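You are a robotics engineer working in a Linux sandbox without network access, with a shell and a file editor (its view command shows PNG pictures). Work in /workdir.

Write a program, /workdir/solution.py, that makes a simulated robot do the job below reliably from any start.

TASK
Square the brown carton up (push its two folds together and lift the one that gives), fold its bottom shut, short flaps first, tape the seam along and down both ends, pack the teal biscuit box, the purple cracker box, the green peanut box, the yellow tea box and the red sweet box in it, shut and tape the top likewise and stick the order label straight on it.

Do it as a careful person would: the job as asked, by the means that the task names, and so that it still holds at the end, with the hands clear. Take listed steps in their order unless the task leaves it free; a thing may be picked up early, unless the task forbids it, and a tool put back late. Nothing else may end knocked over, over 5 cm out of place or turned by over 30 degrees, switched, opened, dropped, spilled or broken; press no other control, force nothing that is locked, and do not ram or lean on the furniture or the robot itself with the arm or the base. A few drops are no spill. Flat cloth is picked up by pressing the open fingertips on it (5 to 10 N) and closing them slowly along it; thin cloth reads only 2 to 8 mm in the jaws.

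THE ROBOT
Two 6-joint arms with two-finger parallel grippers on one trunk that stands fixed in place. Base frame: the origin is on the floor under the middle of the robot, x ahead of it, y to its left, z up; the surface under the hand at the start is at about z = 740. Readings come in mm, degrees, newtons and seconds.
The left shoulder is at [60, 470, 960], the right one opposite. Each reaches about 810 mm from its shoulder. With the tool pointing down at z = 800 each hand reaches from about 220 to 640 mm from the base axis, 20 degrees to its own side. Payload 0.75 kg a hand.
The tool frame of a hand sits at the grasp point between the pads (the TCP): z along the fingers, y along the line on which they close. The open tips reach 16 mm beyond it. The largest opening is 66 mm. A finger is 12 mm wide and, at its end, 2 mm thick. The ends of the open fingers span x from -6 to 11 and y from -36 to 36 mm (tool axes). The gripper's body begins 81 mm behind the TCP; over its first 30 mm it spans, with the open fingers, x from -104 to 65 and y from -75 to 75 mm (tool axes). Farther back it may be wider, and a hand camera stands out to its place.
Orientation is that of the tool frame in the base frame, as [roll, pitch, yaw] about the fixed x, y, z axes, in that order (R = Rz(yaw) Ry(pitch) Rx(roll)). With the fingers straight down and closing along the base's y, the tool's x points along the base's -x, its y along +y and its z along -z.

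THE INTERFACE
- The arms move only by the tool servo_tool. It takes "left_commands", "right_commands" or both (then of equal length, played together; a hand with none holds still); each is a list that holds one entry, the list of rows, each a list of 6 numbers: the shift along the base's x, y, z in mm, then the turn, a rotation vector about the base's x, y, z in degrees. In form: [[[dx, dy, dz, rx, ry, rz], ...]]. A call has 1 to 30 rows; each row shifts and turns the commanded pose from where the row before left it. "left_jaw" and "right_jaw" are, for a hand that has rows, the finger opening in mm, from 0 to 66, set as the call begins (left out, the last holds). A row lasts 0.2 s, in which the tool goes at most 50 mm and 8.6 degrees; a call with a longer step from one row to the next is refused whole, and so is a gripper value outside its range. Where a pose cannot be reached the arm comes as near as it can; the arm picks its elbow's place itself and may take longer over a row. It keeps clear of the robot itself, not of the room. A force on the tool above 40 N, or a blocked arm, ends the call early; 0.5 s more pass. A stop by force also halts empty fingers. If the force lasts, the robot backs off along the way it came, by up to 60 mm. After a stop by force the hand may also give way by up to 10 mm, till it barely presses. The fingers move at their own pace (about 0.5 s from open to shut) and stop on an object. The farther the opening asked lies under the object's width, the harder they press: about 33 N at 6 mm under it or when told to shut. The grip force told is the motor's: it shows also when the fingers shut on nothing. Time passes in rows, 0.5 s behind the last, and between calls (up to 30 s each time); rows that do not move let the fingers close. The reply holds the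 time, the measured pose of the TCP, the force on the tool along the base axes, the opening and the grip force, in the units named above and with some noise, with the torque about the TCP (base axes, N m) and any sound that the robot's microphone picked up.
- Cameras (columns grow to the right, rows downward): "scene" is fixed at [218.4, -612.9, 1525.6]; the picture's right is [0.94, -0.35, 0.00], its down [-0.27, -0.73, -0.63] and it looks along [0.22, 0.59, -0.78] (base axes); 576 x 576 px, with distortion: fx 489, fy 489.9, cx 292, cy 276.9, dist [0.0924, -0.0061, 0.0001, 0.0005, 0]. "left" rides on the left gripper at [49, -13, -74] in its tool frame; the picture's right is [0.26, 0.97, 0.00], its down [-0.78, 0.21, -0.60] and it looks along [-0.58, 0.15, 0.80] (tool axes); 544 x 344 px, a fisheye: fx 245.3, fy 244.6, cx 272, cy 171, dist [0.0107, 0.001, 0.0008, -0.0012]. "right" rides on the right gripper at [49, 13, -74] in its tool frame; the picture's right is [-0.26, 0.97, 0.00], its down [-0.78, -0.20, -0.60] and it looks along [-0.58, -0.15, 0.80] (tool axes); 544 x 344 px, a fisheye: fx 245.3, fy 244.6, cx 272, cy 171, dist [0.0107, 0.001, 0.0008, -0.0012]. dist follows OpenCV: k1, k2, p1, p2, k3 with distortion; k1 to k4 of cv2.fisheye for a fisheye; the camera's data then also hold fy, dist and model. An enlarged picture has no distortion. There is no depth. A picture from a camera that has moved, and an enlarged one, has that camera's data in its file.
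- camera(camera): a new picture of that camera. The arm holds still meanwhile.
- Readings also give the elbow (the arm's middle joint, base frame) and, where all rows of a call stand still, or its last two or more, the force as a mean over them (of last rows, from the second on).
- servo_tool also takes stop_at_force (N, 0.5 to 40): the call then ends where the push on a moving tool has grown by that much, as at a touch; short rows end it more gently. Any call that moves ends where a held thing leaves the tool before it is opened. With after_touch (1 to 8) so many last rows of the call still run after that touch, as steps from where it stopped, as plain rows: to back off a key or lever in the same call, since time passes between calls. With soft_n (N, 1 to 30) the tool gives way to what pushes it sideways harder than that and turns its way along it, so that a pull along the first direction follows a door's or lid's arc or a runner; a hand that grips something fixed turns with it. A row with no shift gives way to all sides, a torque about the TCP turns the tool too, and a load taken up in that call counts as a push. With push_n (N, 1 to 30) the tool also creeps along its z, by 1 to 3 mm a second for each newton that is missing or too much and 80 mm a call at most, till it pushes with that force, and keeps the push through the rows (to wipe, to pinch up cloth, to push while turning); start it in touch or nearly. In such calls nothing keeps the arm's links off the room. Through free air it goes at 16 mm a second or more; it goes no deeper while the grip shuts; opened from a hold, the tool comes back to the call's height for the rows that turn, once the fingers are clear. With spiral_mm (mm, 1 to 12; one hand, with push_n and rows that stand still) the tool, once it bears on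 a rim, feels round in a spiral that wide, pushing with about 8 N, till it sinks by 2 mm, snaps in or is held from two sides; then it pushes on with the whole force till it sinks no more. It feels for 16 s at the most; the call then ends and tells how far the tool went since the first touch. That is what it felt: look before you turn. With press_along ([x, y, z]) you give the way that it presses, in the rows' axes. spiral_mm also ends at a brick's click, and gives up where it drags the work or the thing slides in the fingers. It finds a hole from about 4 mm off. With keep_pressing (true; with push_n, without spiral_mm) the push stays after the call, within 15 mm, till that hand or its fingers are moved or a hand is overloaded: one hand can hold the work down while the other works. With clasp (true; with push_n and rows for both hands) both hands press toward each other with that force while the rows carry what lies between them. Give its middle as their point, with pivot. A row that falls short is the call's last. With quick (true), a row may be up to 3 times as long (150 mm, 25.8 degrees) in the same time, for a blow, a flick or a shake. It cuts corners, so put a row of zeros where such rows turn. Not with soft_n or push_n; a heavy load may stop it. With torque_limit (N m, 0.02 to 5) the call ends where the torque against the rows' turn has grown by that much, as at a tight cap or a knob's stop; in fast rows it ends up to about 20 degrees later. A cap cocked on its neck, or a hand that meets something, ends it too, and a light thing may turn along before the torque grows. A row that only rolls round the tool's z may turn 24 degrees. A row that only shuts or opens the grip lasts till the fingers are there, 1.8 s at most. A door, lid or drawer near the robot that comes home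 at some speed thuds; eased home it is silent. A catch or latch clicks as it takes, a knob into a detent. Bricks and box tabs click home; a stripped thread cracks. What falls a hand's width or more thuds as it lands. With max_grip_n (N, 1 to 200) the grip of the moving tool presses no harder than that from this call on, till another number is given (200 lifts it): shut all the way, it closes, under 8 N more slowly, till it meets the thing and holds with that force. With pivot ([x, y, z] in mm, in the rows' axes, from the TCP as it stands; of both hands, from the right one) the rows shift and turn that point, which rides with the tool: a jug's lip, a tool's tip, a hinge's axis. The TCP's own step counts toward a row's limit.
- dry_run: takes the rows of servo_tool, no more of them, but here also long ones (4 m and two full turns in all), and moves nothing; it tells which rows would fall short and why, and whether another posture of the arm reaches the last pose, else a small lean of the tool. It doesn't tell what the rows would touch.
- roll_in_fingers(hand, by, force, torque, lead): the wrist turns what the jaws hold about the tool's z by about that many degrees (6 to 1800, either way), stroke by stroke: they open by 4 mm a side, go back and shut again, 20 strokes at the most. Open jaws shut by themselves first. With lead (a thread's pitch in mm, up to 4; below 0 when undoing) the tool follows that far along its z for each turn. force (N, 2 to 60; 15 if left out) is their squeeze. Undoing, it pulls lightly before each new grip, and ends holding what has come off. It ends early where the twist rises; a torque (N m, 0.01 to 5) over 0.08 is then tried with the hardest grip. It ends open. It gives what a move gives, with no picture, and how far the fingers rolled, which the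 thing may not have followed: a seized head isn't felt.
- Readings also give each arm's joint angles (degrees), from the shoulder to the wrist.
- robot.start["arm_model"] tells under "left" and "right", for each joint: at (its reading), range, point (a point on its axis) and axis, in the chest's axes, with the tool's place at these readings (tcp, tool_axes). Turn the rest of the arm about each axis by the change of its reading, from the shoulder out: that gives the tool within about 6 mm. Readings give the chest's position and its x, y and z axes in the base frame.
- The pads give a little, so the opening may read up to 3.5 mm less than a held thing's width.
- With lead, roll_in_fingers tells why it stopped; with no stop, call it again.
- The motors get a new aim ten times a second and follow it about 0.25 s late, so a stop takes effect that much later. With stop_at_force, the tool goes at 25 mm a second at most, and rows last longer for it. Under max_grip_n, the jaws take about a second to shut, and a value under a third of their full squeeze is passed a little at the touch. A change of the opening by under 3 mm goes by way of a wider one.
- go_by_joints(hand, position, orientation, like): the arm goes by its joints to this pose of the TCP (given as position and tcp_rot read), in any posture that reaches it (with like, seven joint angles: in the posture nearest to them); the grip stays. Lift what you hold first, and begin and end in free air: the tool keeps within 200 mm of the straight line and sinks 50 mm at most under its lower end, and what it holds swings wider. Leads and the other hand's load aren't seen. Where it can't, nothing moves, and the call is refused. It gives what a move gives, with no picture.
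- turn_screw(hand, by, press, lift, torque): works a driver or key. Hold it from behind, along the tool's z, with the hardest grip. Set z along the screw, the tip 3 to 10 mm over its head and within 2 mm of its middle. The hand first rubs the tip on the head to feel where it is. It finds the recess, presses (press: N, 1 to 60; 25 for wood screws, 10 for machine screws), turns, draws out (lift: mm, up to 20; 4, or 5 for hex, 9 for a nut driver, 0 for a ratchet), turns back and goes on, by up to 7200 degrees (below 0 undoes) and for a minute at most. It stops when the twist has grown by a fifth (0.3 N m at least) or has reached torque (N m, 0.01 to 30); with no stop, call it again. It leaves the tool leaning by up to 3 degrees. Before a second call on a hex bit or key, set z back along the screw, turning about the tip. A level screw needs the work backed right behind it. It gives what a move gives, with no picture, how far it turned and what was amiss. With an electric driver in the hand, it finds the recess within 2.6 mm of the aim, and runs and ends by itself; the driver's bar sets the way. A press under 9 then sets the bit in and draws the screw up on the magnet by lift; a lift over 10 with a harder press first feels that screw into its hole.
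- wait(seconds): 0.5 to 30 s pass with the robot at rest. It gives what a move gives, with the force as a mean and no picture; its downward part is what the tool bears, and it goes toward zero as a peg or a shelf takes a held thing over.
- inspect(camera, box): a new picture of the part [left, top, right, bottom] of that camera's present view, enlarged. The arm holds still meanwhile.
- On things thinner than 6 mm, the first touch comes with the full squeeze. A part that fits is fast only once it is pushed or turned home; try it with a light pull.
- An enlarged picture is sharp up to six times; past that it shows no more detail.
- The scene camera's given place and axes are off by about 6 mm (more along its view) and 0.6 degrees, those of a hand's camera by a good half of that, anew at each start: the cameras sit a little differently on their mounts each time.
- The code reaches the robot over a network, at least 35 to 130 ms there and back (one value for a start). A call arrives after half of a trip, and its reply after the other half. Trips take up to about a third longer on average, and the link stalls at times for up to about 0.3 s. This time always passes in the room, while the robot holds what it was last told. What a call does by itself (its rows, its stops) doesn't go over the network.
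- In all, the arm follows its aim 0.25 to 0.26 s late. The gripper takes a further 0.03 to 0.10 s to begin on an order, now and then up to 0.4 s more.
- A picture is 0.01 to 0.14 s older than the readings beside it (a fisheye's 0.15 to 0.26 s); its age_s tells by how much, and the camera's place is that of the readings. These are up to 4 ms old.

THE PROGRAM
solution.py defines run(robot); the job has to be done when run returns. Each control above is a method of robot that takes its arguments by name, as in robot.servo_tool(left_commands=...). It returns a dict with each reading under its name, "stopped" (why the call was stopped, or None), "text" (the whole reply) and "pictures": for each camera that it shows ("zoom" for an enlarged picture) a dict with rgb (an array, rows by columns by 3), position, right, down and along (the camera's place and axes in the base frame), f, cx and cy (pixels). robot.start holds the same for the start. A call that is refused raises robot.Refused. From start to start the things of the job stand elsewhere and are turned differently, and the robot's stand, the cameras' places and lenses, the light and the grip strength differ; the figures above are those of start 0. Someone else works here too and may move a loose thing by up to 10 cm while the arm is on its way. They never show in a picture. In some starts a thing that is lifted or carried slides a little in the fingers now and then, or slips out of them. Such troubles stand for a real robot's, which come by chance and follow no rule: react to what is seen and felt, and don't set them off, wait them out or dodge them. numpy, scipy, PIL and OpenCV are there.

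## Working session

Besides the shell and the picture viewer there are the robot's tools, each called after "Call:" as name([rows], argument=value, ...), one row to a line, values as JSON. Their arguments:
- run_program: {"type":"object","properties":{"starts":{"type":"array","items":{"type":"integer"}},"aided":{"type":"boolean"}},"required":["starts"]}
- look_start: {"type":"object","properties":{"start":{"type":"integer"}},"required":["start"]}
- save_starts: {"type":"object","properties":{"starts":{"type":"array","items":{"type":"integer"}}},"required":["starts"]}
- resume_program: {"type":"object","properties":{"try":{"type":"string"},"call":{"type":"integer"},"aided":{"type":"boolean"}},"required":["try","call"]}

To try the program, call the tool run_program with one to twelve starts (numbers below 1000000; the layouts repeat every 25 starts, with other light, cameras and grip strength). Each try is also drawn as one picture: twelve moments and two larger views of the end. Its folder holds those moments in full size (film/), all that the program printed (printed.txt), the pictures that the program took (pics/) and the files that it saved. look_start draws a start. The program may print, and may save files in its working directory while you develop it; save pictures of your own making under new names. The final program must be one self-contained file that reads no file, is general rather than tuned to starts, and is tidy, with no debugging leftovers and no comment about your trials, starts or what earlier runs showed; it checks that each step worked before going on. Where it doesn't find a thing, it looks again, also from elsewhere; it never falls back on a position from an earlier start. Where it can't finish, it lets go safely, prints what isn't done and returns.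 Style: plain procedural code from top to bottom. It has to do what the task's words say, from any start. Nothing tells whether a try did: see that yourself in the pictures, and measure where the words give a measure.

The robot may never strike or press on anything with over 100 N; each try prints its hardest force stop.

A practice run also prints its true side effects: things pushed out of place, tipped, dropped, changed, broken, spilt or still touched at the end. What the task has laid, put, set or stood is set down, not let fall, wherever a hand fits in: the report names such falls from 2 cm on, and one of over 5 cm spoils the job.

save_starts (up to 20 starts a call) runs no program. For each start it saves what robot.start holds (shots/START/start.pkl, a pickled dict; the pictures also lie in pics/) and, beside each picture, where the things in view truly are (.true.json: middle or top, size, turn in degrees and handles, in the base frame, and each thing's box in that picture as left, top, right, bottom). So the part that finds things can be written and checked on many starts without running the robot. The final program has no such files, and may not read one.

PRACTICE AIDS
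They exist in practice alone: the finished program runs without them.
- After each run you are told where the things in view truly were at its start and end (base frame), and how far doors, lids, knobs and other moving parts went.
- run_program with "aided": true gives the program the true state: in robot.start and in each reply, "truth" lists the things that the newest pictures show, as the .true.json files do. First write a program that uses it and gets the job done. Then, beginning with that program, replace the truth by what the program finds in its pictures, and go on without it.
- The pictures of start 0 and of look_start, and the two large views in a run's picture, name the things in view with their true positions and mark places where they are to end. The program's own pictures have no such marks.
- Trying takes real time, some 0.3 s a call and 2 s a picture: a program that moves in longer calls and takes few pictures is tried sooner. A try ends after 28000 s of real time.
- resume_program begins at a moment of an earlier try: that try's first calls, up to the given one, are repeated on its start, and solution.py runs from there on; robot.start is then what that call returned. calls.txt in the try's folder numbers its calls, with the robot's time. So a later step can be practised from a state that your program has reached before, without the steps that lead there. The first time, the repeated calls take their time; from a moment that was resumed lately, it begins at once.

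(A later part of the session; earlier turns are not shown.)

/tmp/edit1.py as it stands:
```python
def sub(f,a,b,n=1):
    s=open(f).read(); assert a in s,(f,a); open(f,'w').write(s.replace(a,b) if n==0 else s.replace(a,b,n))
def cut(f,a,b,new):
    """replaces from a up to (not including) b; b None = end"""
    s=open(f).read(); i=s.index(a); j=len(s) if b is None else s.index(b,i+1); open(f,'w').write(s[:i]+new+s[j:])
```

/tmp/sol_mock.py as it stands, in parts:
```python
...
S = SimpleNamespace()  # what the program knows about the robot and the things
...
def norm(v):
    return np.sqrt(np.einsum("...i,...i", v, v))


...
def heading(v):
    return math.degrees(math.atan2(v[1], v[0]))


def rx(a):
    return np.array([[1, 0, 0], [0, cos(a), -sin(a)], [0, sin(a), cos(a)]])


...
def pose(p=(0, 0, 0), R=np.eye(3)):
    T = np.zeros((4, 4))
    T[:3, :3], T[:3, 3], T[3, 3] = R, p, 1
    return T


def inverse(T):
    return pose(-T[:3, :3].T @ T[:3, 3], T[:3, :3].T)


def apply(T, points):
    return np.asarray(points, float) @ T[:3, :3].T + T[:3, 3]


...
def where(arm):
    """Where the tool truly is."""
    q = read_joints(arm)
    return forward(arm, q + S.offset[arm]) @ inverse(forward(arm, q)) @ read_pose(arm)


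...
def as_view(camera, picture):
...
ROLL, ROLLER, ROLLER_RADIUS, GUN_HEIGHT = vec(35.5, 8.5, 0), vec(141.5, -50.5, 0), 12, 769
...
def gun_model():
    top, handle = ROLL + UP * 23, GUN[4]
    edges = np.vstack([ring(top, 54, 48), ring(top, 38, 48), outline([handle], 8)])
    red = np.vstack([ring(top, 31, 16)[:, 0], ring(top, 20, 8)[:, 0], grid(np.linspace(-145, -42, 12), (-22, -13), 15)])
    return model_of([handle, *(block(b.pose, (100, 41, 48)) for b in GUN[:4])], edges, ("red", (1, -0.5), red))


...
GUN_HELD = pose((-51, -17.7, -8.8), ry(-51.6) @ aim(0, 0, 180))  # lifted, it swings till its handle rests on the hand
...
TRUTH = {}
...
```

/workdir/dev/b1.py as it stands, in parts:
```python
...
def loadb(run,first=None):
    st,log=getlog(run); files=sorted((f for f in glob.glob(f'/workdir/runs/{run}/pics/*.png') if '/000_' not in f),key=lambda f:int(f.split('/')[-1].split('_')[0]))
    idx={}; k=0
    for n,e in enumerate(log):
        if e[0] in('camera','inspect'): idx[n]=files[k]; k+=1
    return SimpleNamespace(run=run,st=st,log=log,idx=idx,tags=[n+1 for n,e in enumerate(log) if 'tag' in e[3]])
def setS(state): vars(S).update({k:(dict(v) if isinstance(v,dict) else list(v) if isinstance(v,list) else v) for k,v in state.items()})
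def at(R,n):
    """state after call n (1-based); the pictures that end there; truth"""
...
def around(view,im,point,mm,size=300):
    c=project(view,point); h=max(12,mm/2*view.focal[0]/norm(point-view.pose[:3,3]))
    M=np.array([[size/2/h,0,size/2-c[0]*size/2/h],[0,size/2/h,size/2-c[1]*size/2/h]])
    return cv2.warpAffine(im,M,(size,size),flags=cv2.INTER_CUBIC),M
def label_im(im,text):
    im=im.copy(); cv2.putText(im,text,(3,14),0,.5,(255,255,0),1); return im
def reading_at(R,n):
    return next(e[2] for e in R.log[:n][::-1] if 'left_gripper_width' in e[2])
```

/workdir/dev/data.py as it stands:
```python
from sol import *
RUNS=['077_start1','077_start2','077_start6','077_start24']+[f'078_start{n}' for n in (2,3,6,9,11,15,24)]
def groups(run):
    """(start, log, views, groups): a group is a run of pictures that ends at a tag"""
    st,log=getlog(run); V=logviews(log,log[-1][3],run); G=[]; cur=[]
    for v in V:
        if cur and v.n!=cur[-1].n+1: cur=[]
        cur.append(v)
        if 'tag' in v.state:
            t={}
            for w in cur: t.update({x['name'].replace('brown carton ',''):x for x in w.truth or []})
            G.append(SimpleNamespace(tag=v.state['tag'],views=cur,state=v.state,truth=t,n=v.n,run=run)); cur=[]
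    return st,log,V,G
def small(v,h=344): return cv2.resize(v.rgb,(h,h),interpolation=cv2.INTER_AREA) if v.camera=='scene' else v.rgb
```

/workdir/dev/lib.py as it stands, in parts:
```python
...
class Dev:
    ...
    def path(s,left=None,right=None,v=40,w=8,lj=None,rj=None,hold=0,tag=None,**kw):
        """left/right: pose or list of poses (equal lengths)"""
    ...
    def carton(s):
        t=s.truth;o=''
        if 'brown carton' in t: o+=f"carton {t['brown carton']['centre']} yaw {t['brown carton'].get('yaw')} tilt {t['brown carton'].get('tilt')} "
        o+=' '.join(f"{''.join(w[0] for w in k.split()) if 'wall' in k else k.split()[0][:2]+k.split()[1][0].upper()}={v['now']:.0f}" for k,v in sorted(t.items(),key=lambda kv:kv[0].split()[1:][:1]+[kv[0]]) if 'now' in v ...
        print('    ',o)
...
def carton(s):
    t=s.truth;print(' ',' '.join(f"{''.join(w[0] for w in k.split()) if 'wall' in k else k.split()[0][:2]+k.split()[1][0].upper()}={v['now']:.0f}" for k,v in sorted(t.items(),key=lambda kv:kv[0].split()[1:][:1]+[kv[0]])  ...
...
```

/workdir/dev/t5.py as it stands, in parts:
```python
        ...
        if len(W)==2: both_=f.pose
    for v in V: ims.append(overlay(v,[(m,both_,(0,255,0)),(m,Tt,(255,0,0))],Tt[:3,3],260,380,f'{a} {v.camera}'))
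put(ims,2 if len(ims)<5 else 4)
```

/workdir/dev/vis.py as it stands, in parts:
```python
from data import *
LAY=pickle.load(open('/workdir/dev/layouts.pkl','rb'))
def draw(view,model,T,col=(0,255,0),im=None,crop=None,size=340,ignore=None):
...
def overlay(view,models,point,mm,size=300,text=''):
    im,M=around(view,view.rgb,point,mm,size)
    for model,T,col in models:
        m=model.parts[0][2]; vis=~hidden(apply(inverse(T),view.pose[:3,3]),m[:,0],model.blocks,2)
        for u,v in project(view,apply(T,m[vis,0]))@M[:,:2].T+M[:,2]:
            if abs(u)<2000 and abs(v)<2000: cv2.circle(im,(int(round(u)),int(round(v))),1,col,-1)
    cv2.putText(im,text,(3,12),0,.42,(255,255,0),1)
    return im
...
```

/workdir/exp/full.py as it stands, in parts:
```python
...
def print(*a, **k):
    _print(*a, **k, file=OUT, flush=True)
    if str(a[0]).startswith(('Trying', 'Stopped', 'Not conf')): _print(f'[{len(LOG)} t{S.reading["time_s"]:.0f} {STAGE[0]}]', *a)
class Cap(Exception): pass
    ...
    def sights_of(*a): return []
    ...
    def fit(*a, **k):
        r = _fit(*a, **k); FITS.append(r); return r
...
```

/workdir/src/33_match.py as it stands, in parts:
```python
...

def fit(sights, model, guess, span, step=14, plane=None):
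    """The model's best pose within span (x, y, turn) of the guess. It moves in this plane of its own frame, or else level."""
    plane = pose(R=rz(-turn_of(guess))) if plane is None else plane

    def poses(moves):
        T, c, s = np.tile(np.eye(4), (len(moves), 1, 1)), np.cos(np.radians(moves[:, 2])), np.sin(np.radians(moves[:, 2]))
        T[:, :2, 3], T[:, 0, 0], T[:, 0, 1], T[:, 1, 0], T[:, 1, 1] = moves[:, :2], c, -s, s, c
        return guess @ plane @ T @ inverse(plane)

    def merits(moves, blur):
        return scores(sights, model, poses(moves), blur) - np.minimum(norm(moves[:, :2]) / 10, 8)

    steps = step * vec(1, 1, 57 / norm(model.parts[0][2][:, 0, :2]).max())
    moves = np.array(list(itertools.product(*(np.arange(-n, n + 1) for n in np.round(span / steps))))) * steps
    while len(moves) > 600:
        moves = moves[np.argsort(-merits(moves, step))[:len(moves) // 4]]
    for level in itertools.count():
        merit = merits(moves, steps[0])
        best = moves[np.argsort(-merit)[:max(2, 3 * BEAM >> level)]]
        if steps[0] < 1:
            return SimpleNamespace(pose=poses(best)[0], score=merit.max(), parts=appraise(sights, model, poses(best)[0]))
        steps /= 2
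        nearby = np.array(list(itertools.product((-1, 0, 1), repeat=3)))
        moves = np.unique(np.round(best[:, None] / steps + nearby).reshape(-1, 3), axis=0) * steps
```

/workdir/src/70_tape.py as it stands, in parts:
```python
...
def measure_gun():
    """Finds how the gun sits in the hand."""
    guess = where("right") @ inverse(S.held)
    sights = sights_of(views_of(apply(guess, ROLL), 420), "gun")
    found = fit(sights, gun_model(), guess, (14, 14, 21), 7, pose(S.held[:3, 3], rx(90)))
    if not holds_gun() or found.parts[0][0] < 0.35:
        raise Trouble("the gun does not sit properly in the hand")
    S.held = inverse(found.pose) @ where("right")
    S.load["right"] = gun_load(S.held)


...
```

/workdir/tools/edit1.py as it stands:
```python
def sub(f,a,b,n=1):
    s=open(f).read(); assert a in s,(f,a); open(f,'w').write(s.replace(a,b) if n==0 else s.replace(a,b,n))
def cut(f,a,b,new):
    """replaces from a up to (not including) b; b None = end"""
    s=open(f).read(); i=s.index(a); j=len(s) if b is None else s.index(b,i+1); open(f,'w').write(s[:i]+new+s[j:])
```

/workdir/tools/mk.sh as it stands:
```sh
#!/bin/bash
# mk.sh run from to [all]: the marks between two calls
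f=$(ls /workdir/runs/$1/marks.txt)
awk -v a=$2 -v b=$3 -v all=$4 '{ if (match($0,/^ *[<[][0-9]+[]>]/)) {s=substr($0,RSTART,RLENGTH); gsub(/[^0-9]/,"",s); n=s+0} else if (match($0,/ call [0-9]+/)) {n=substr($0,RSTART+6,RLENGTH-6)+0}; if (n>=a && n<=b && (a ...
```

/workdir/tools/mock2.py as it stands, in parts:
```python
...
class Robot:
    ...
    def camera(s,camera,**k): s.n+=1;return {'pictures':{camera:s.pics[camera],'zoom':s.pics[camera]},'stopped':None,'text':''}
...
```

```bash
cd /workdir && for r in 155:670 163:999 164:619 165:582 166:722 167:744 168:608 170:566 171:188 172:472 161:401; do n=${r%:*}; c=${r#*:}; echo "-- $n"; awk -v c=$c '{ if (match($0,/^\[[0-9]+/)) {n=substr($0,2,RLENGTH-1)+0; if (n<c+25) print substr($0,1,150)} }' runs/083_start$n/printed.txt; done; grep -c "== peer" runs/083_*/marks.txt | tr '\n' ' ' | sed 's/runs.083_start//g; s/.marks.txt//g'; grep "== tape_seam" runs/083_*/marks.txt | awk -F: '{print $1}' | uniq -c | tr '\n' ' ' | sed 's/runs.083_start//g; s/.marks.txt//g'
```

```text
-- 155
-- 163
-- 164
[41 t75 square_up] Trying again: the arms were stopped: stopped in row 5 (right hand): the force on the tool passed its limit at 48 N (the readings ar
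[63 t112 square_up] Trying again: the arms were stopped: stopped in row 5 (right hand): the force on the tool passed its limit at 47 N (the readings a
[301 t577 pick_box] Trying again: the left hand cannot get at the teal box.
[480 t819 pick_box] Trying again: the left arm was stopped: stopped in row 4 (left hand): the held thing left the tool; the commanded pose is now the 
[569 t950 fold_short_flap] Trying again: the right arm was stopped: stopped in row 16 (right hand): the force on the tool passed its limit at 45 N (th
[583 t972 fold_short_flap] Trying again: the right arm was stopped: stopped in row 15 (right hand): the force on the tool passed its limit at 46 N (th
[597 t993 fold_short_flap] Trying again: the right arm was stopped: stopped in row 16 (right hand): the force on the tool passed its limit at 43 N (th
[610 t1014 fold_short_flap] Trying again: the right arm was stopped: stopped in row 17 (right hand): the force on the tool passed its limit at 46 N (t
[623 t1035 fold_short_flap] Trying again: the right arm was stopped: stopped in row 20 (right hand): the force on the tool passed its limit at 47 N (t
-- 165
[313 t572 pick_box] Trying again: the left arm was stopped: stopped in row 4 (left hand): the held thing left the tool; the commanded pose is now the 
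-- 166
[42 t74 square_up] Trying again: a fingertip did not come down beside the fold.
[501 t841 pick_box] Trying again: the teal box is not where it was.
-- 167
[550 t957 pick_box] Trying again: the right arm was stopped: stopped in row 4 (right hand): the held thing left the tool; the commanded pose is now th
[571 t986 pick_box] Trying again: the right arm was stopped: stopped in row 4 (right hand): the held thing left the tool; the commanded pose is now th
[653 t1109 pick_box] Trying again: the fingers missed the red box.
-- 168
[325 t632 pick_box] Trying again: the green box is not where it was.
[533 t934 pick_box] Trying again: the fingers missed the red box.
[631 t1118 fold_long_flap] Trying again: the carton is not where it was.
-- 170
-- 171
[147 t283 hold_flaps] Trying again: the left hand cannot get at the long flaps.
-- 172
-- 161
[50 t89 square_up] Trying again: the carton lifted without opening.
155:6 161:10 163:4 164:39 165:20 166:21 167:19 168:41 170:22 171:13 172:24 174:2       2 155       2 161       2 163       1 164       2 165       3 166       3 167       1 168       2 170       1 171       2 172 
```

```bash
cd /workdir && tools/mk.sh 083_start161 195 340 all | cut -c1-170 | grep -v "^\[.*\(gun\|astride\|low\|squeezed\)" | head -90
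```

```text
  <200> carton sl ok [64, 64, 67] 0.40/0.6 0.98/0.4 [ 368. -185.] h135 legs 74 [90, 90, 73, 80] moved -10,-10,-1 err 2,1,-1.0 TRUE h136 legs 74 [92, 93, 73, 79] 0.7s
[205] held |L [ 81   0 199] e[-3  0 10] r2 F[-7  4 32] w62 |R [-36 -39 246] e[-1 -1  0] r0 F[ 2  0 -4] w36
  <208> carton sl ok [58, 56, 58, 32, 33] 0.37/0.7 0.97/0.4 [ 373. -180.] h135 legs 74 [90, 90, 90, 90] moved 4,5,0 err 3,2,-1.1 TRUE h136 legs 74 [92, 93, 90, 90] 1.0s
== fetch_gun [] call 208 t 370 cpu 58
  <212> gun sr ok [126] 0.73/0.9 0.98/1.0 [ 429. -521.] h14 moved 0,0,0 err 5,2,0.0 0.3s
  <223> held gun 104 [array([0.8, 0.7]), array([1. , 0.8])] [-46.7 -17.8 -10.2] beta 51
== tape_seam [] call 223 t 392 cpu 59
  <227> carton sl ok [58, 58, 55] 0.38/0.7 0.99/0.4 [ 375. -177.] h135 legs 74 [90, 90, 90, 90] moved 2,2,-0 err 5,4,-1.2 TRUE h136 legs 74 [92, 93, 90, 90] 0.8s
  <232> held gun 90 [array([0.6, 1. ]), array([0.9, 0.8])] [-31.6 -17.6 -27.6] beta 52
[236] touch |L [ 81   9 199] e[-2 -1 10] r2 F[-1  0 31] w62 |R [-166  -39  296] e[14 -4  1] r2 F[-11 -10  -3] w23
[237] first end |L [ 81  10 199] e[-2 -1 10] r2 F[ 0  0 31] w62 |R [-164  -40  335] e[16 -5  0] r2 F[ -7  -2 -10] w23 >>heard: rip, rip
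  <243> held gun 77 [array([0.5, 1.4]), array([0.5, 1.3])] [-36.5 -17.6 -28.1] beta 53
[247] landed |L [ 81   9 199] e[-2 -2 10] r2 F[ 0 -1 30] w62 |R [-140  -37  375] e[-6 -1 10] r2 F[-5 -6 18] w22
[248] first half |L [ 81   9 199] e[-2 -2 10] r2 F[ 0  0 32] w62 |R [-89 -35 375] e[-6  1 10] r2 F[-4 -7 14] w22 >>heard: rip
[251] steady |L [ 72 -67 143] e[ 12  -5 -46] r5 F[-1  0  4] w0 |R [-89 -35 375] e[-6  1 10] r2 F[-3 -4 13] w22
[252] second half |L [ 73 -67 141] e[ 13  -5 -48] r5 F[ 0 -1  4] w0 |R [ 60 -40 374] e[-5 -4 10] r2 F[-3  5  7] w22 >>heard: rip, rip
  <257> held gun 104 [array([0.7, 0.9]), array([1. , 0.9])] [-46.6 -18.4  -8.7] beta 48
[260] touch |L [ 73 -67 137] e[ 13  -5 -52] r5 F[2 0 2] w0 |R [219 -33 303] e[-37 -15   1] r5 F[ 13 -11  -5] w22
[261] last end |L [ 73 -67 137] e[ 13  -5 -52] r5 F[1 0 2] w0 |R [217 -31 271] e[-39 -13   4] r5 F[ 1  1 -1] w22
[262] cut |L [ 74 -67 136] e[ 14  -5 -53] r5 F[2 0 1] w0 |R [160 -27 315] e[-31  -9   3] r4 F[ 10 -11  -3] w22
[264] away |L [ 73 -67 136] e[ 13  -5 -53] r5 F[1 0 1] w0 |R [  6 -18 437] e[-2  0  4] r1 F[ 0 -3 -9] w22
== put_gun_back [] call 265 t 464 cpu 61
  <277> carton sr ok [-10, 149, 153, 119] 0.50/1.0 0.92/0.6 [ 401. -210.] h132 legs 74 [90, 90, 90, 90] moved 26,-32,-2 err 3,2,-1.0 TRUE h133 legs 74 [94, 93, 90, 90] 0.
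== peer [] call 280 t 494 cpu 62
  <284> carton srr ok [-22, 158, 167, 108] 0.46/1.3 0.94/0.7 [ 402. -209.] h133 legs 74 [90, 90, 90, 90] moved 27,-32,-2 err 4,2,-0.4 TRUE h133 legs 74 [94, 93, 90, 90] 0
     tape scene [ 402. -209.  929.] 0.21
     tape right [ 402. -209.  929.] None
     tape scene [ 402. -209.  929.] 0.21
     tape right [ 402. -209.  929.] None
     tape scene [ 402. -209.  929.] 0.01
     tape right [ 402. -209.  929.] 0.02
== peer [] call 287 t 506 cpu 63
     tape scene [ 402. -209.  929.] 0.01
     tape right [ 402. -209.  929.] 0.02
     tape right [ 402. -209.  929.] 0.02
     tape scene [ 325. -126.  929.] None
     tape right [ 325. -126.  929.] None
     tape right [ 325. -126.  929.] None
== peer [] call 291 t 514 cpu 64
     tape scene [ 325. -126.  929.] None
     tape right [ 325. -126.  929.] None
     tape right [ 325. -126.  929.] None
     tape left [ 325. -126.  929.] 0.03
     tape scene [ 402. -209.  929.] 0.24
     tape right [ 402. -209.  929.] None
     tape right [ 402. -209.  929.] None
     tape left [ 402. -209.  929.] None
     tape scene [ 402. -209.  929.] 0.24
     tape right [ 402. -209.  929.] None
     tape right [ 402. -209.  929.] None
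     tape left [ 402. -209.  929.] None
     tape scene [ 479. -292.  929.] None
     tape right [ 479. -292.  929.] None
     tape right [ 479. -292.  929.] None
     tape left [ 479. -292.  929.] None
== peer [] call 295 t 525 cpu 64
     tape scene [ 479. -292.  929.] None
     tape right [ 479. -292.  929.] None
     tape right [ 479. -292.  929.] None
     tape left [ 479. -292.  929.] None
     tape right [ 479. -292.  929.] 0.4
  <302> carton sr ok [154, 152, 155] 0.50/1.0 0.91/0.6 [ 402. -209.] h133 legs 74 [90, 90, 90, 90] moved -0,-0,-0 err 4,2,-0.8 TRUE h133 legs 74 [94, 93, 90, 90] 0.6s
== hold_flaps [] call 302 t 535 cpu 65
  <308> carton slr ok [153, 145, 151] 0.44/1.2 0.92/0.7 [ 402. -210.] h133 legs 74 [90, 90, 90, 90] moved 0,-1,1 err 3,2,0.0 TRUE h133 legs 74 [94, 93, 90, 90] 0.8s
[314] held |L [ 82   2 198] e[-2  2  9] r2 F[ 4 -2 29] w62 |R [ 78 246 313] e[-2 -1  1] r0 F[ 0  3 -7] w66
  <319> carton slr ok [134, 126, 133] 0.42/1.1 0.97/0.7 [ 401. -209.] h134 legs 74 [90, 90, 90, 90] moved -1,1,1 err 3,3,1.0 TRUE h133 legs 74 [94, 93, 90, 90] 0.8s
== fetch_gun [] call 319 t 554 cpu 66
  <326> gun slr ok [134] 0.75/0.9 0.98/1.1 [ 428. -522.] h13 moved -1,-1,-1 err 5,2,0.4 0.4s
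  <337> held gun 104 [array([0.8, 0.7]), array([1. , 0.8])] [-46.7 -17.9  -9.2] beta 50
== tape_seam [] call 337 t 578 cpu 67
```

```bash
cd /workdir && cat > dev/t10.py <<'E'
import sys; sys.path.insert(0,'/workdir/dev')
from b1 import *
from vis import overlay
ims=[]
for a in sys.argv[1:]:
    run,n=a.split(':'); n=int(n); R=loadb('083_start'+run)
    V=at(R,n); S.reading=reading_at(R,n); m=gun_model(); guess=where('right')@inverse(S.held); pl=pose(S.held[:3,3],rx(90))
    res=[]
    for W in [V]+[[v] for v in V]:
        f=fit(sights_of(W,'gun'),m,guess,(14,14,21),7,pl); H=inverse(f.pose)@where('right'); res.append(f.pose); print(a,[v.camera for v in W],round(f.score),H[:3,3],round(heading((-H[2,2],H[0,2])),1),np.round(f.parts,2).ravel())
    for v in V: ims.append(overlay(v,[(m,res[0],(0,255,0)),(m,where('right')@inverse(GUN_HELD),(255,255,255))],apply(guess,ROLL),400,380,f'{a} {v.camera}'))
put(ims,2)
E
timeout 200 python3 dev/t10.py 161:232 161:243; grep -h "held gun" runs/08[13]_*/marks.txt | sed 's/.*\] \[/[/; s/[][]//g' | awk '{x=$1; z=$3; if (x>-42 || x<-60 || z<-17 || z>-3) print}' | sort | uniq -c | head -30; grep -h -c "held gun" runs/08[13]_*/marks.txt | paste -sd+ | bc
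```

```text
161:232 ['scene', 'left', 'right'] 90 [-31.2 -17.8 -28.1] 52.6 [0.6 1.1 0.9 0.8]
161:232 ['scene'] 74 [-43.2 -17.8 -13.7] 50.3 [0.7 0.5 1.  0.5]
161:232 ['left'] 30 [-40.7 -17.8 -28.3] 52.9 [0.8 0.3 0.  0. ]
161:232 ['right'] 41 [-50.1 -17.8  -8.3] 48.7 [0.7 0.3 1.  0.5]
161:243 ['scene', 'left', 'right'] 79 [-36.8 -17.6 -27.6] 52.1 [0.5 1.4 0.5 1.3]
161:243 ['scene'] 74 [-49.6 -17.6  -7.1] 51.2 [0.8 0.5 1.  0.5]
161:243 ['left'] 53 [-45.6 -17.6 -26.6] 51.8 [0.8 0.6 0.1 0.6]
161:243 ['right'] 41 [-45.  -17.6 -14.7] 53.4 [0.7 0.3 1.  0.4]
      1 -31.6 -17.6 -27.6 beta 52
      1 -36.5 -17.6 -28.1 beta 53
      1 -39.1 -18.3 -24.3 beta 55
      1 -41.  -18.1 -17.6 beta 53
      1 -41.6 -17.7 -11.1 beta 52
      1 -48.2 -17.3  -2.5 beta 52
      1 -54.1 -18.5  -2.6 beta 54
      1 -54.9 -17.6  -2.9 beta 49
      1 -55.4 -18.   -0.4 beta 48
      1 -57.2 -18.3  -2.2 beta 47
      1 -58.1 -18.7  -2.6 beta 46
      1 -59.5 -17.1  -1.6 beta 55
      1 -60.1 -18.4  -3.7 beta 47
      1 -60.5 -17.   -2.1 beta 55bash: bc: command not found
```

View /workdir/view/m.png

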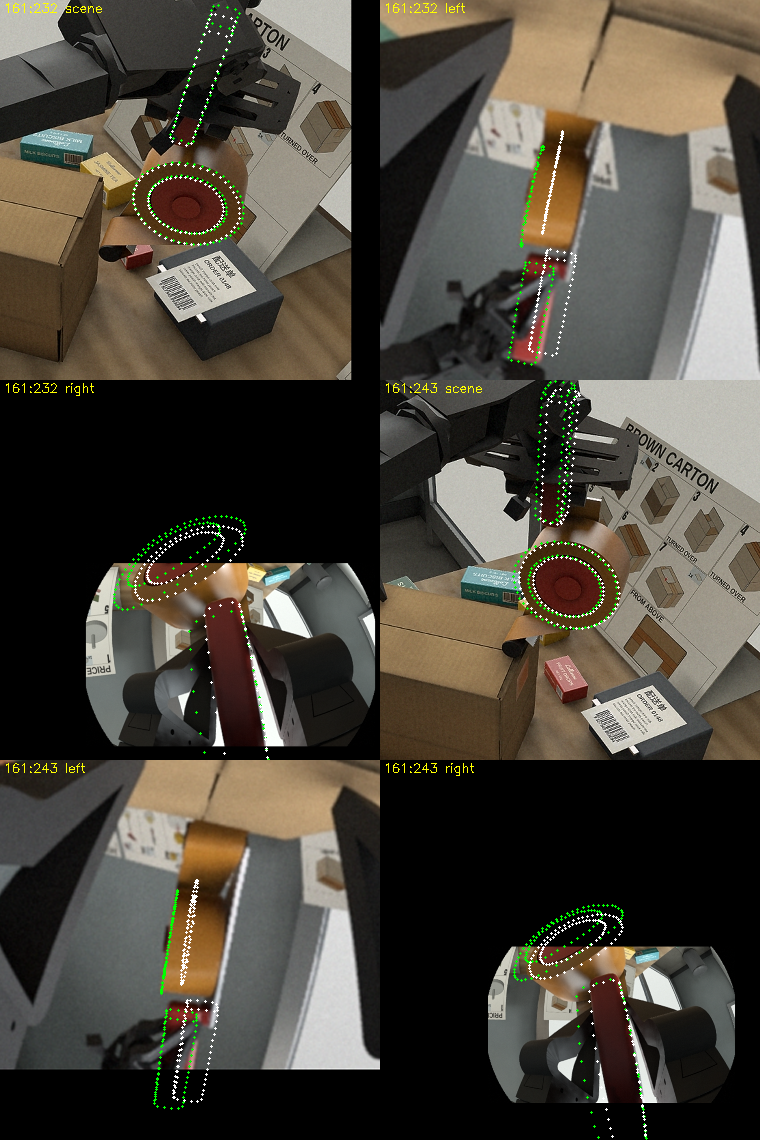

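```bash
cd /workdir && cat > dev/t11.py <<'E'
import sys,re; sys.path.insert(0,'/workdir/dev')
from b1 import *
m=gun_model()
for run in sorted(glob.glob('/workdir/runs/08[13]_*'))[int(sys.argv[1])::2]:
    run=run.split('/')[-1]; L=open(f'/workdir/runs/{run}/marks.txt').read(); ns=[int(n) for n in re.findall(r'<(\d+)> held gun',L)]
    if not ns: continue
    R=loadb(run)
    for n in ns:
        V=at(R,n); S.reading=reading_at(R,n)
        if 'left' not in [v.camera for v in V]: continue
        guess=where('right')@inverse(S.held); pl=pose(S.held[:3,3],rx(90)); t=next((v for k,v in TRUTH.items() if k.endswith('gun')),None)
        if t is None: continue
        o=[]
        for W in [V,[v for v in V if v.camera!='left']]:
            f=fit(sights_of(W,'gun'),m,guess,(14,14,21),7,pl); H=inverse(f.pose)@where('right'); o+=[*(f.pose[:3,3]-t['centre']),H[0,3],H[2,3],heading((-H[2,2],H[0,2])),f.parts[0][0]]
        print(run[-3:],n,''.join(v.camera[0] for v in V),' '.join('%.2f'%x for x in o),flush=True)
E
(timeout 280 python3 dev/t11.py 0 > /tmp/a0 2>&1 & timeout 280 python3 dev/t11.py 1 > /tmp/a1 2>&1; wait); python3 - <<'E'
import numpy as np
L=[l.split() for l in open('/tmp/a0').read().split('\n')+open('/tmp/a1').read().split('\n') if len(l.split())==17]
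A=np.array([[float(x) for x in l[3:]] for l in L]); print(len(A)); np.set_printoptions(precision=1,suppress=True,linewidth=150)
print('mean',A.mean(0)); print('std',A.std(0)); print('min',A.min(0)); print('max',A.max(0))
for l,a in zip(L,A):
    if np.linalg.norm(a[:3]-a[7:10])>6 or a[13]<0.45: print(l[:3],a)
E
tail -n 2 /tmp/a0 | cut -c1-200; grep -n "def views_of" -A22 src/20_calib.py
```

```text
110
mean [  0.3  -1.8  -0.8 -49.5  -9.5  52.    0.7   0.7  -1.3  -1.3 -50.   -8.5  51.7   0.7]
std [4.9 4.7 3.4 3.8 3.9 1.8 0.1 4.6 4.8 2.9 3.2 3.4 1.9 0.1]
min [ -9.6 -14.2  -9.8 -59.5 -28.1  48.1   0.5  -6.5 -13.7 -12.  -61.3 -17.7  47.5   0.3]
max [ 15.   11.7  13.3 -31.2  -2.5  58.6   0.8  15.   18.2   6.3 -41.3   8.4  58.6   0.8]
['138', '210', 'slr'] [ -4.6 -11.8  -2.5 -45.9  -9.2  50.4   0.5   8.4   5.9  -9.3 -53.2   8.4  55.2   0.3]
['147', '535', 'slr'] [ -1.3  -0.6  -8.1 -56.4  -8.6  51.    0.6  -3.   -2.4  -0.8 -49.4  -9.3  49.1   0.6]
['137', '215', 'slr'] [ -5.7   8.9   1.3 -47.  -14.1  50.6   0.5   4.   18.2 -12.  -60.6   2.   47.7   0.5]
['137', '627', 'slr'] [ -5.2   7.4   0.7 -48.4 -15.2  50.    0.6   2.5  14.4 -11.  -60.6  -2.9  47.8   0.6]
['161', '232', 'slr'] [ -8.  -14.2  13.3 -31.2 -28.1  52.6   0.6   2.4  -1.   -0.8 -46.7 -10.2  50.3   0.7]
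['161', '243', 'slr'] [ -9.3 -11.2  11.1 -36.8 -27.6  52.1   0.5   1.   -1.1   2.2 -45.7 -13.7  52.8   0.6]
['161', '347', 'slr'] [ -5.  -10.3  11.  -39.2 -18.5  53.    0.6   1.9  -1.8   0.7 -50.2  -8.5  53.3   0.7]
['161', '358', 'slr'] [ -9.6 -11.1  13.  -38.9 -25.3  55.7   0.5   2.1  -0.8   1.3 -51.7  -9.1  54.1   0.7]
['164', '231', 'slr'] [ 10.7  -1.9  -0.7 -51.  -12.7  51.7   0.7   7.6  -6.3   6.3 -43.9 -17.7  51.7   0.6]
172 519 slr -2.22 -2.36 -2.32 -48.97 -8.34 50.75 0.71 -2.39 -2.57 -2.29 -48.98 -8.34 50.43 0.73
172 532 slr -1.53 -2.26 0.78 -51.17 -12.32 48.10 0.61 -1.91 -2.62 -2.59 -54.71 -12.08 47.46 0.61
209:def views_of(point, size):
210-    """New pictures from those cameras that have the place in sight. The hands' cameras lag."""
211-    views = [close_up(point, size)]
212-    for arm in ARMS:
213-        x, y, z = apply(inverse(where(arm)), point) - (49, 0, -74)
214-        if norm((x, y, z)) < 520 and unit((x, y, z)) @ (-0.58, -0.15 * MIRROR[arm], 0.8) > 0.55:
215-            call("wait", seconds=0.5)
216-            views.append(look(arm))
217-    return views
218-
219-
220-def viewing_options(arm, point, normal):
221-    """Poses in which the hand's camera has a free view of a point on a surface that faces this way."""
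222-    options, camera, things = [], vec(49, 13 * MIRROR[arm], -74), [b for blocks in S.room.values() for b in blocks]
223-    for towards, tilt, roll, distance in itertools.product(range(-180, 180, 30), (10, 30, 50), (0, 180), (210, 290)):
224-        R = aim(towards, tilt, roll)
225-        sight = R @ unit((-0.42, -0.11 * MIRROR[arm], 0.9))
226-        if -sight @ normal > 0.45 and not hidden(point - sight * distance, point[None], things, 25)[0]:
227-            options.append(option([tip(point - sight * distance, R, camera)], 25 * (1 + sight @ normal) + distance / 40))
228-    return options
229-
230-
231-def idle_arms():
```

```bash
cd /workdir && python3 - <<'E'
exec(open('/workdir/tools/edit1.py').read())
f='src/33_match.py'
sub(f,'step=14, plane=None):','step=14, plane=None, tether=0.1):')
sub(f,'''    """The model's best pose within span (x, y, turn) of the guess. It moves in this plane of its own frame, or else level."""''','''    """The model's best pose within span (x, y, turn) of the guess. It moves in this plane of its own frame, or else level.

    Each of the first millimetres from the guess costs as much as the tether.
    """''')
sub(f,'- np.minimum(norm(moves[:, :2]) / 10, 8)','- tether * np.minimum(norm(moves[:, :2]), 80)')
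sub('src/70_tape.py','pose(S.held[:3, 3], rx(90)))','pose(S.held[:3, 3], rx(90)), 2)')
s=open('dev/t11.py').read()
s=s.replace("for W in [V,[v for v in V if v.camera!='left']]:","for te in (1.5,3):").replace("f=fit(sights_of(W,'gun'),m,guess,(14,14,21),7,pl)","f=fit(sights_of(V,'gun'),m,guess,(14,14,21),7,pl,te)").replace("        guess=where","        if run[-3:]=='161' and abs(S.held[2,3]+9)>8: S.held=GUN_HELD\n        guess=where")
open('dev/t11.py','w').write(s)
E
(timeout 280 python3 dev/t11.py 0 > /tmp/a0 2>&1 & timeout 280 python3 dev/t11.py 1 > /tmp/a1 2>&1; wait); python3 - <<'E'
import numpy as np
L=[l.split() for l in open('/tmp/a0').read().split('\n')+open('/tmp/a1').read().split('\n') if len(l.split())==17]
A=np.array([[float(x) for x in l[3:]] for l in L]); print(len(A)); np.set_printoptions(precision=1,suppress=True,linewidth=150)
print('mean',A.mean(0)); print('std',A.std(0)); print('min',A.min(0)); print('max',A.max(0))
for l,a in zip(L,A):
    if np.linalg.norm(a[:3]-a[7:10])>5 or a[13]<0.45 or a[6]<0.45 or l[0]=='161': print(l[:3],a, a[13].round(2).item())
E
```

```text
110
mean [  0.6  -1.5  -1.1 -49.8  -8.9  51.8   0.7   0.7  -1.4  -1.  -49.8  -8.8  51.8   0.7]
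std [4.7 4.3 2.2 2.6 2.3 1.7 0.1 4.7 4.3 1.8 2.3 2.1 1.9 0.1]
min [ -6.4 -13.   -6.2 -60.4 -16.1  48.1   0.4  -6.9 -12.6  -6.2 -60.4 -14.4  48.1   0.4]
max [ 15.   11.2   9.4 -41.2  -1.6  58.6   0.8  15.   10.8   4.3 -42.5  -1.6  59.6   0.8]
['161', '223', 'slr'] [  5.    1.8   2.2 -46.6 -10.6  50.6   0.8   6.9   2.2  -1.2 -50.1  -8.   50.    0.8] 0.76
['161', '232', 'slr'] [  2.4  -1.   -0.8 -46.7 -10.2  50.3   0.4   2.4  -1.   -0.8 -46.7 -10.2  50.3   0.4] 0.44
['161', '243', 'slr'] [  2.2  -0.   -0.1 -48.4 -10.6  51.    0.4   3.9   1.6  -1.8 -50.1  -7.9  50.6   0.4] 0.37
['161', '337', 'slr'] [  4.8   2.    1.  -46.6  -9.7  51.    0.8   5.6   2.2  -0.8 -48.4  -8.   50.3   0.8] 0.77
['161', '347', 'slr'] [ -3.8  -8.9   9.4 -41.2 -16.1  52.    0.5  -0.   -4.3   4.3 -46.6 -10.1  51.7   0.4] 0.39
['161', '358', 'slr'] [  1.9  -0.2   1.1 -51.9  -8.8  54.1   0.4   1.9  -0.2   1.1 -51.9  -8.8  54.1   0.4] 0.36
```

```bash
cd /workdir && python3 - <<'E'
exec(open('/workdir/tools/edit1.py').read())
sub('src/70_tape.py','rx(90)), 2)','rx(90)), 2.5)')
sub('src/70_tape.py','found.parts[0][0] < 0.35','found.parts[0][0] < 0.28')
E
grep -n "== tape_seam" runs/083_start16[67]/marks.txt; for r in 166 167; do awk '/== tape_seam/{k++} k==1 && /^ +tape/{printf "%s %s; ", substr($2,1,1), $NF} /== (turn_over|hold_flaps|peer)/ && k==1{print $2}' runs/083_start$r/marks.txt | head -8| cut -c1-300; done; tools/mk.sh 083_start166 492 508 | cut -c1-170;  tools/mk.sh 083_start168 318 332 | cut -c1-170; tools/mk.sh 083_start171 130 160 all| cut -c1-170
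```

```text
runs/083_start166/marks.txt:110:== tape_seam [] call 237 t 402 cpu 58
runs/083_start166/marks.txt:184:== tape_seam [] call 347 t 571 cpu 66
runs/083_start166/marks.txt:357:== tape_seam [] call 738 t 1179 cpu 126
runs/083_start167/marks.txt:81:== tape_seam [] call 163 t 304 cpu 43
runs/083_start167/marks.txt:149:== tape_seam [] call 269 t 492 cpu 51
runs/083_start167/marks.txt:366:== tape_seam [] call 767 t 1294 cpu 119
s 0.05; r 0.04; peer
s 0.05; r 0.04; r 0.05; s 0.03; r None; r None; peer
s 0.03; r None; r None; r 0.01; s None; r None; r None; r None; peer
s None; r None; r None; r None; l 1.33; s 0.24; r 0.64; r 0.2; r None; l None; s 0.24; r 0.64; r 0.2; r None; l None; s None; r None; r None; r None; l None; peer
s None; r None; r None; r None; l None; r 0.49; hold_flaps
s 0.08; r None; peer
s 0.08; r None; r 0.05; s 0.07; r None; r 0.05; peer
s 0.07; r None; r 0.05; r 0.01; s 1.42; r None; r None; r None; s 1.42; r None; r None; r None; s 0.93; r None; r 0.7; r None; s 0.93; r None; r 0.7; r None; s None; r None; r None; r None; peer
s None; r None; r None; r None; r 0.63; hold_flaps
  <497> carton slr ok [111, 111, 111] 0.43/1.1 0.91/0.9 [368. -13.] h90 legs 0 [0, 0, 0, 0] moved 0,-4,0 err -3,-0,1.1 TRUE h89 legs 0 [0, 0, 0, 1] 0.8s
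== pick_box ['left', 'teal'] call 497 t 835 cpu 102
  <501> teal sl ok [97] 0.84/0.6 0.85/0.4 0.00/0.4 [378. 190.] h10 moved 51,27,14 err 0,2,0.5 0.3s
Trying again: the teal box is not where it was.
== recover [] call 501 t 841 cpu 102
  <321> carton sr ok [165, 163, 164, 106, 165] 0.50/1.1 0.92/0.9 [ 388. -132.] h77 legs 0 [0, 0, 0, 0] moved 12,-2,-3 err -5,-1,-1.4 TRUE h79 legs 0 [0, 0, 0, 1] 1.0s
== pack_box ['right', 'green'] call 321 t 626 cpu 99
== pick_box ['right', 'green'] call 321 t 626 cpu 99
  <325> green sr ok [140] 0.68/1.2 0.66/1.1 0.04/1.1 [ 544. -228.] h-68 moved 6,-34,19 err -8,-3,-0.4 0.3s
Trying again: the green box is not where it was.
== recover [] call 325 t 632 cpu 100
  <331> green s ok [81, 73, 57] 0.67/0.6 0.83/0.5 0.03/0.5 [ 542. -227.] h-70 moved -3,1,-2 err -10,-2,-2.4 0.4s
== pack_box ['right', 'green'] call 331 t 641 cpu 100
== pick_box ['right', 'green'] call 331 t 641 cpu 100
  <131> carton s ok [80, 78, 81, 63, 78, 81] 0.44/0.6 0.94/0.4 [373. -91.] h144 legs 74 [90, 90, 52, 0] moved -1,-4,0 err -4,-1,-1.0 TRUE h144 legs 74 [94, 94, 51, 1] 0.8
== fold_long_flap [3] call 131 t 264 cpu 40
  <135> carton s ok [75, 74, 76] 0.43/0.6 0.95/0.4 [373. -90.] h144 legs 74 [90, 90, 52, 0] moved -0,1,0 err -4,0,-0.7 TRUE h144 legs 74 [94, 94, 51, 1] 0.6s
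[141] long |R [-13 -24 203] e[ 1  0 -4] r0 F[-2 -5 10] w36
== hold_flaps [] call 141 t 278 cpu 41
  <147> carton sl ok [61, 61, 62] 0.39/0.7 0.90/0.4 [ 365. -105.] h145 legs 74 [90, 90, 73, 80] moved -7,-14,1 err -3,-3,0.2 TRUE h145 legs 74 [94, 94, 72, 78] 0.8s
    2: ease 48 q [ 78  19  92 -74  36  81]..[ 78  24  97 -61  40  98] right -3
    1: ease 48 q [ 76  20  85 -54  37  65]..[ 76  24  92 -44  44  78] right -3
    0: ease 47 q [ 74  22  77 -37  42  52]..[ 74  26  85 -31  52  61] right -4
Trying again: the left hand cannot get at the long flaps.
== recover [] call 147 t 283 cpu 41
  <156> carton s ok [46, 46, 47, 50, 75] 0.43/0.6 0.94/0.4 [ 362. -110.] h146 legs 74 [90, 90, 52, 52] moved -3,-5,1 err -1,-1,1.1 TRUE h145 legs 74 [94, 94, 51, 0] 0.7s
== peer [] call 157 t 300 cpu 42
```

```bash
cd /workdir && cat > dev/t12.py <<'E'
import sys,re; sys.path.insert(0,'/workdir/dev')
from b1 import *
ims=[]
for run in ('166','167'):
    R=loadb('083_start'+run); L=open(f'/workdir/runs/083_start{run}/marks.txt').read()
    pg=[int(n) for n in re.findall(r'== put_gun_back \[\] call (\d+)',L)]
    for k in pg[:2]:
        ns=[n for n in R.idx if k+6<n<k+24][:4]
        row=[]
        for n in ns[-3:]:
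            e=R.log[n]; setS(e[3]); key=e[1]['camera'] if e[0]=='camera' else 'zoom'; pic=dict(e[2]['pictures'][key]); pic['rgb']=np.array(Image.open(R.idx[n]).convert('RGB')); v=as_view(e[1]['camera'],pic)
            row.append(label_im(around(v,v.rgb,apply(S.carton.pose,(0,0,189)),340,330)[0],f'{run}:{n+1} {v.camera}'))
        ims+=row+[row[0]*0]*(3-len(row))
put(ims,3)
E
timeout 200 python3 dev/t12.py; tools/mk.sh 083_start167 163 215 all| cut -c1-150 | grep -v " tape "; awk '/== tape_seam/{k++} k==2 && /^ +tape/{printf "%s %s; ", substr($2,1,1), $NF}' runs/083_start16[6]/marks.txt | cut -c1-300; echo;  awk '/== tape_seam/{k++} k==2 && /^ +tape/{printf "%s %s; ", substr($2,1,1), $NF}' runs/083_start167/marks.txt | cut -c1-300
```

```text
  <163> held gun 127 [array([0.8, 0.9]), array([1. , 0.9])] [-50.1 -17.8 -11.8] beta 50
== tape_seam [] call 163 t 304 cpu 43
  <167> carton sl ok [81, 80, 80] 0.43/0.7 0.96/0.4 [ 415. -129.] h141 legs 74 [90, 90, 90, 90] moved 0,0,-0 err 7,-2,-0.2 TRUE h141 legs 74 [93, 94, 
  <172> held gun 120 [array([0.8, 1.2]), array([0.4, 0.9])] [-50.5 -17.7 -12.2] beta 50
[172] gun ready |L [ 85  11 192] e[0 4 3] r1 F[-1  1 26] w62 |R [-212  -21  342] e[0 0 6] r1 F[ 8 10 -9] w22
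[177] touch |L [ 85  11 192] e[0 4 3] r1 F[ 0  1 26] w62 |R [-164  -29  311] e[19 -8 -3] r2 F[-15 -13  -3] w23 >>heard: rip
[178] first end |L [ 84  11 192] e[0 4 3] r1 F[ 0  0 27] w62 |R [-161  -30  352] e[21 -9 -2] r3 F[  4  14 -12] w23 >>heard: rip
  <184> held gun 107 [array([0.7, 1.1]), array([0.4, 0.9])] [-51.5 -17.8 -12.8] beta 51
[190] landed |L [ 84  11 192] e[0 3 3] r1 F[ 1 -1 25] w62 |R [-134  -20  379] e[ 0  1 -1] r0 F[ -6 -11  10] w22 >>heard: rip
[191] first half |L [ 84  11 192] e[0 3 3] r1 F[ 1 -1 26] w62 |R [-87 -20 379] e[-4  1 -1] r1 F[ -6 -11   9] w22 >>heard: rip
[194] steady |L [ 58 -64 193] e[-2 -2  4] r1 F[-4 -1 26] w0 |R [-86 -20 379] e[-3  1 -1] r0 F[-2 -9  5] w22
[195] second half |L [ 58 -68 192] e[-2 -6  3] r1 F[-2 -1 28] w0 |R [ 63 -20 379] e[-2  1 -1] r0 F[-2 -3  2] w22 >>heard: rip, snap
  <200> held gun 47 [array([0.7, 0.5]), array([1. , 0.4])] [-51.4 -18.2 -12.8] beta 49
[202] touch |L [ 58 -68 192] e[-2 -6  3] r1 F[-1 -1 27] w0 |R [247 -28 309] e[-14  -7   4] r3 F[ 20 -12  -4] w23 >>heard: rip
[203] last end |L [ 58 -68 192] e[-2 -6  3] r1 F[ 0  0 27] w0 |R [246 -26 275] e[-15  -5   5] r3 F[10  0  0] w23 >>heard: rip
[204] cut |L [ 58 -68 192] e[-2 -6  3] r1 F[-1  0 27] w0 |R [182 -23 319] e[-11  -2   3] r3 F[ 14 -14  -5] w23 >>heard: snap
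[206] away |L [ 58 -68 191] e[-2 -6  2] r1 F[ 0  0 27] w0 |R [  6 -19 442] e[-2  2  4] r1 F[  2  12 -14] w22
== put_gun_back [] call 207 t 379 cpu 45
s 0.41; r 0.62; s 0.41; r 0.62; s 0.61; r None; s 0.61; r None; s None; r None; s None; r None; l 1.31; s 0.25; r 0.65; l None; s 0.25; r 0.65; l None; s None; r None; l None; s None; r None; l None; r 0.5; 

s 0.93; r None; s 0.93; r None; s 0.95; r None; s 0.95; r None; s 1.4; r None; s 1.4; r None; s 0.93; r None; s 0.93; r None; s None; r None; s None; r None; r 0.62; 
```

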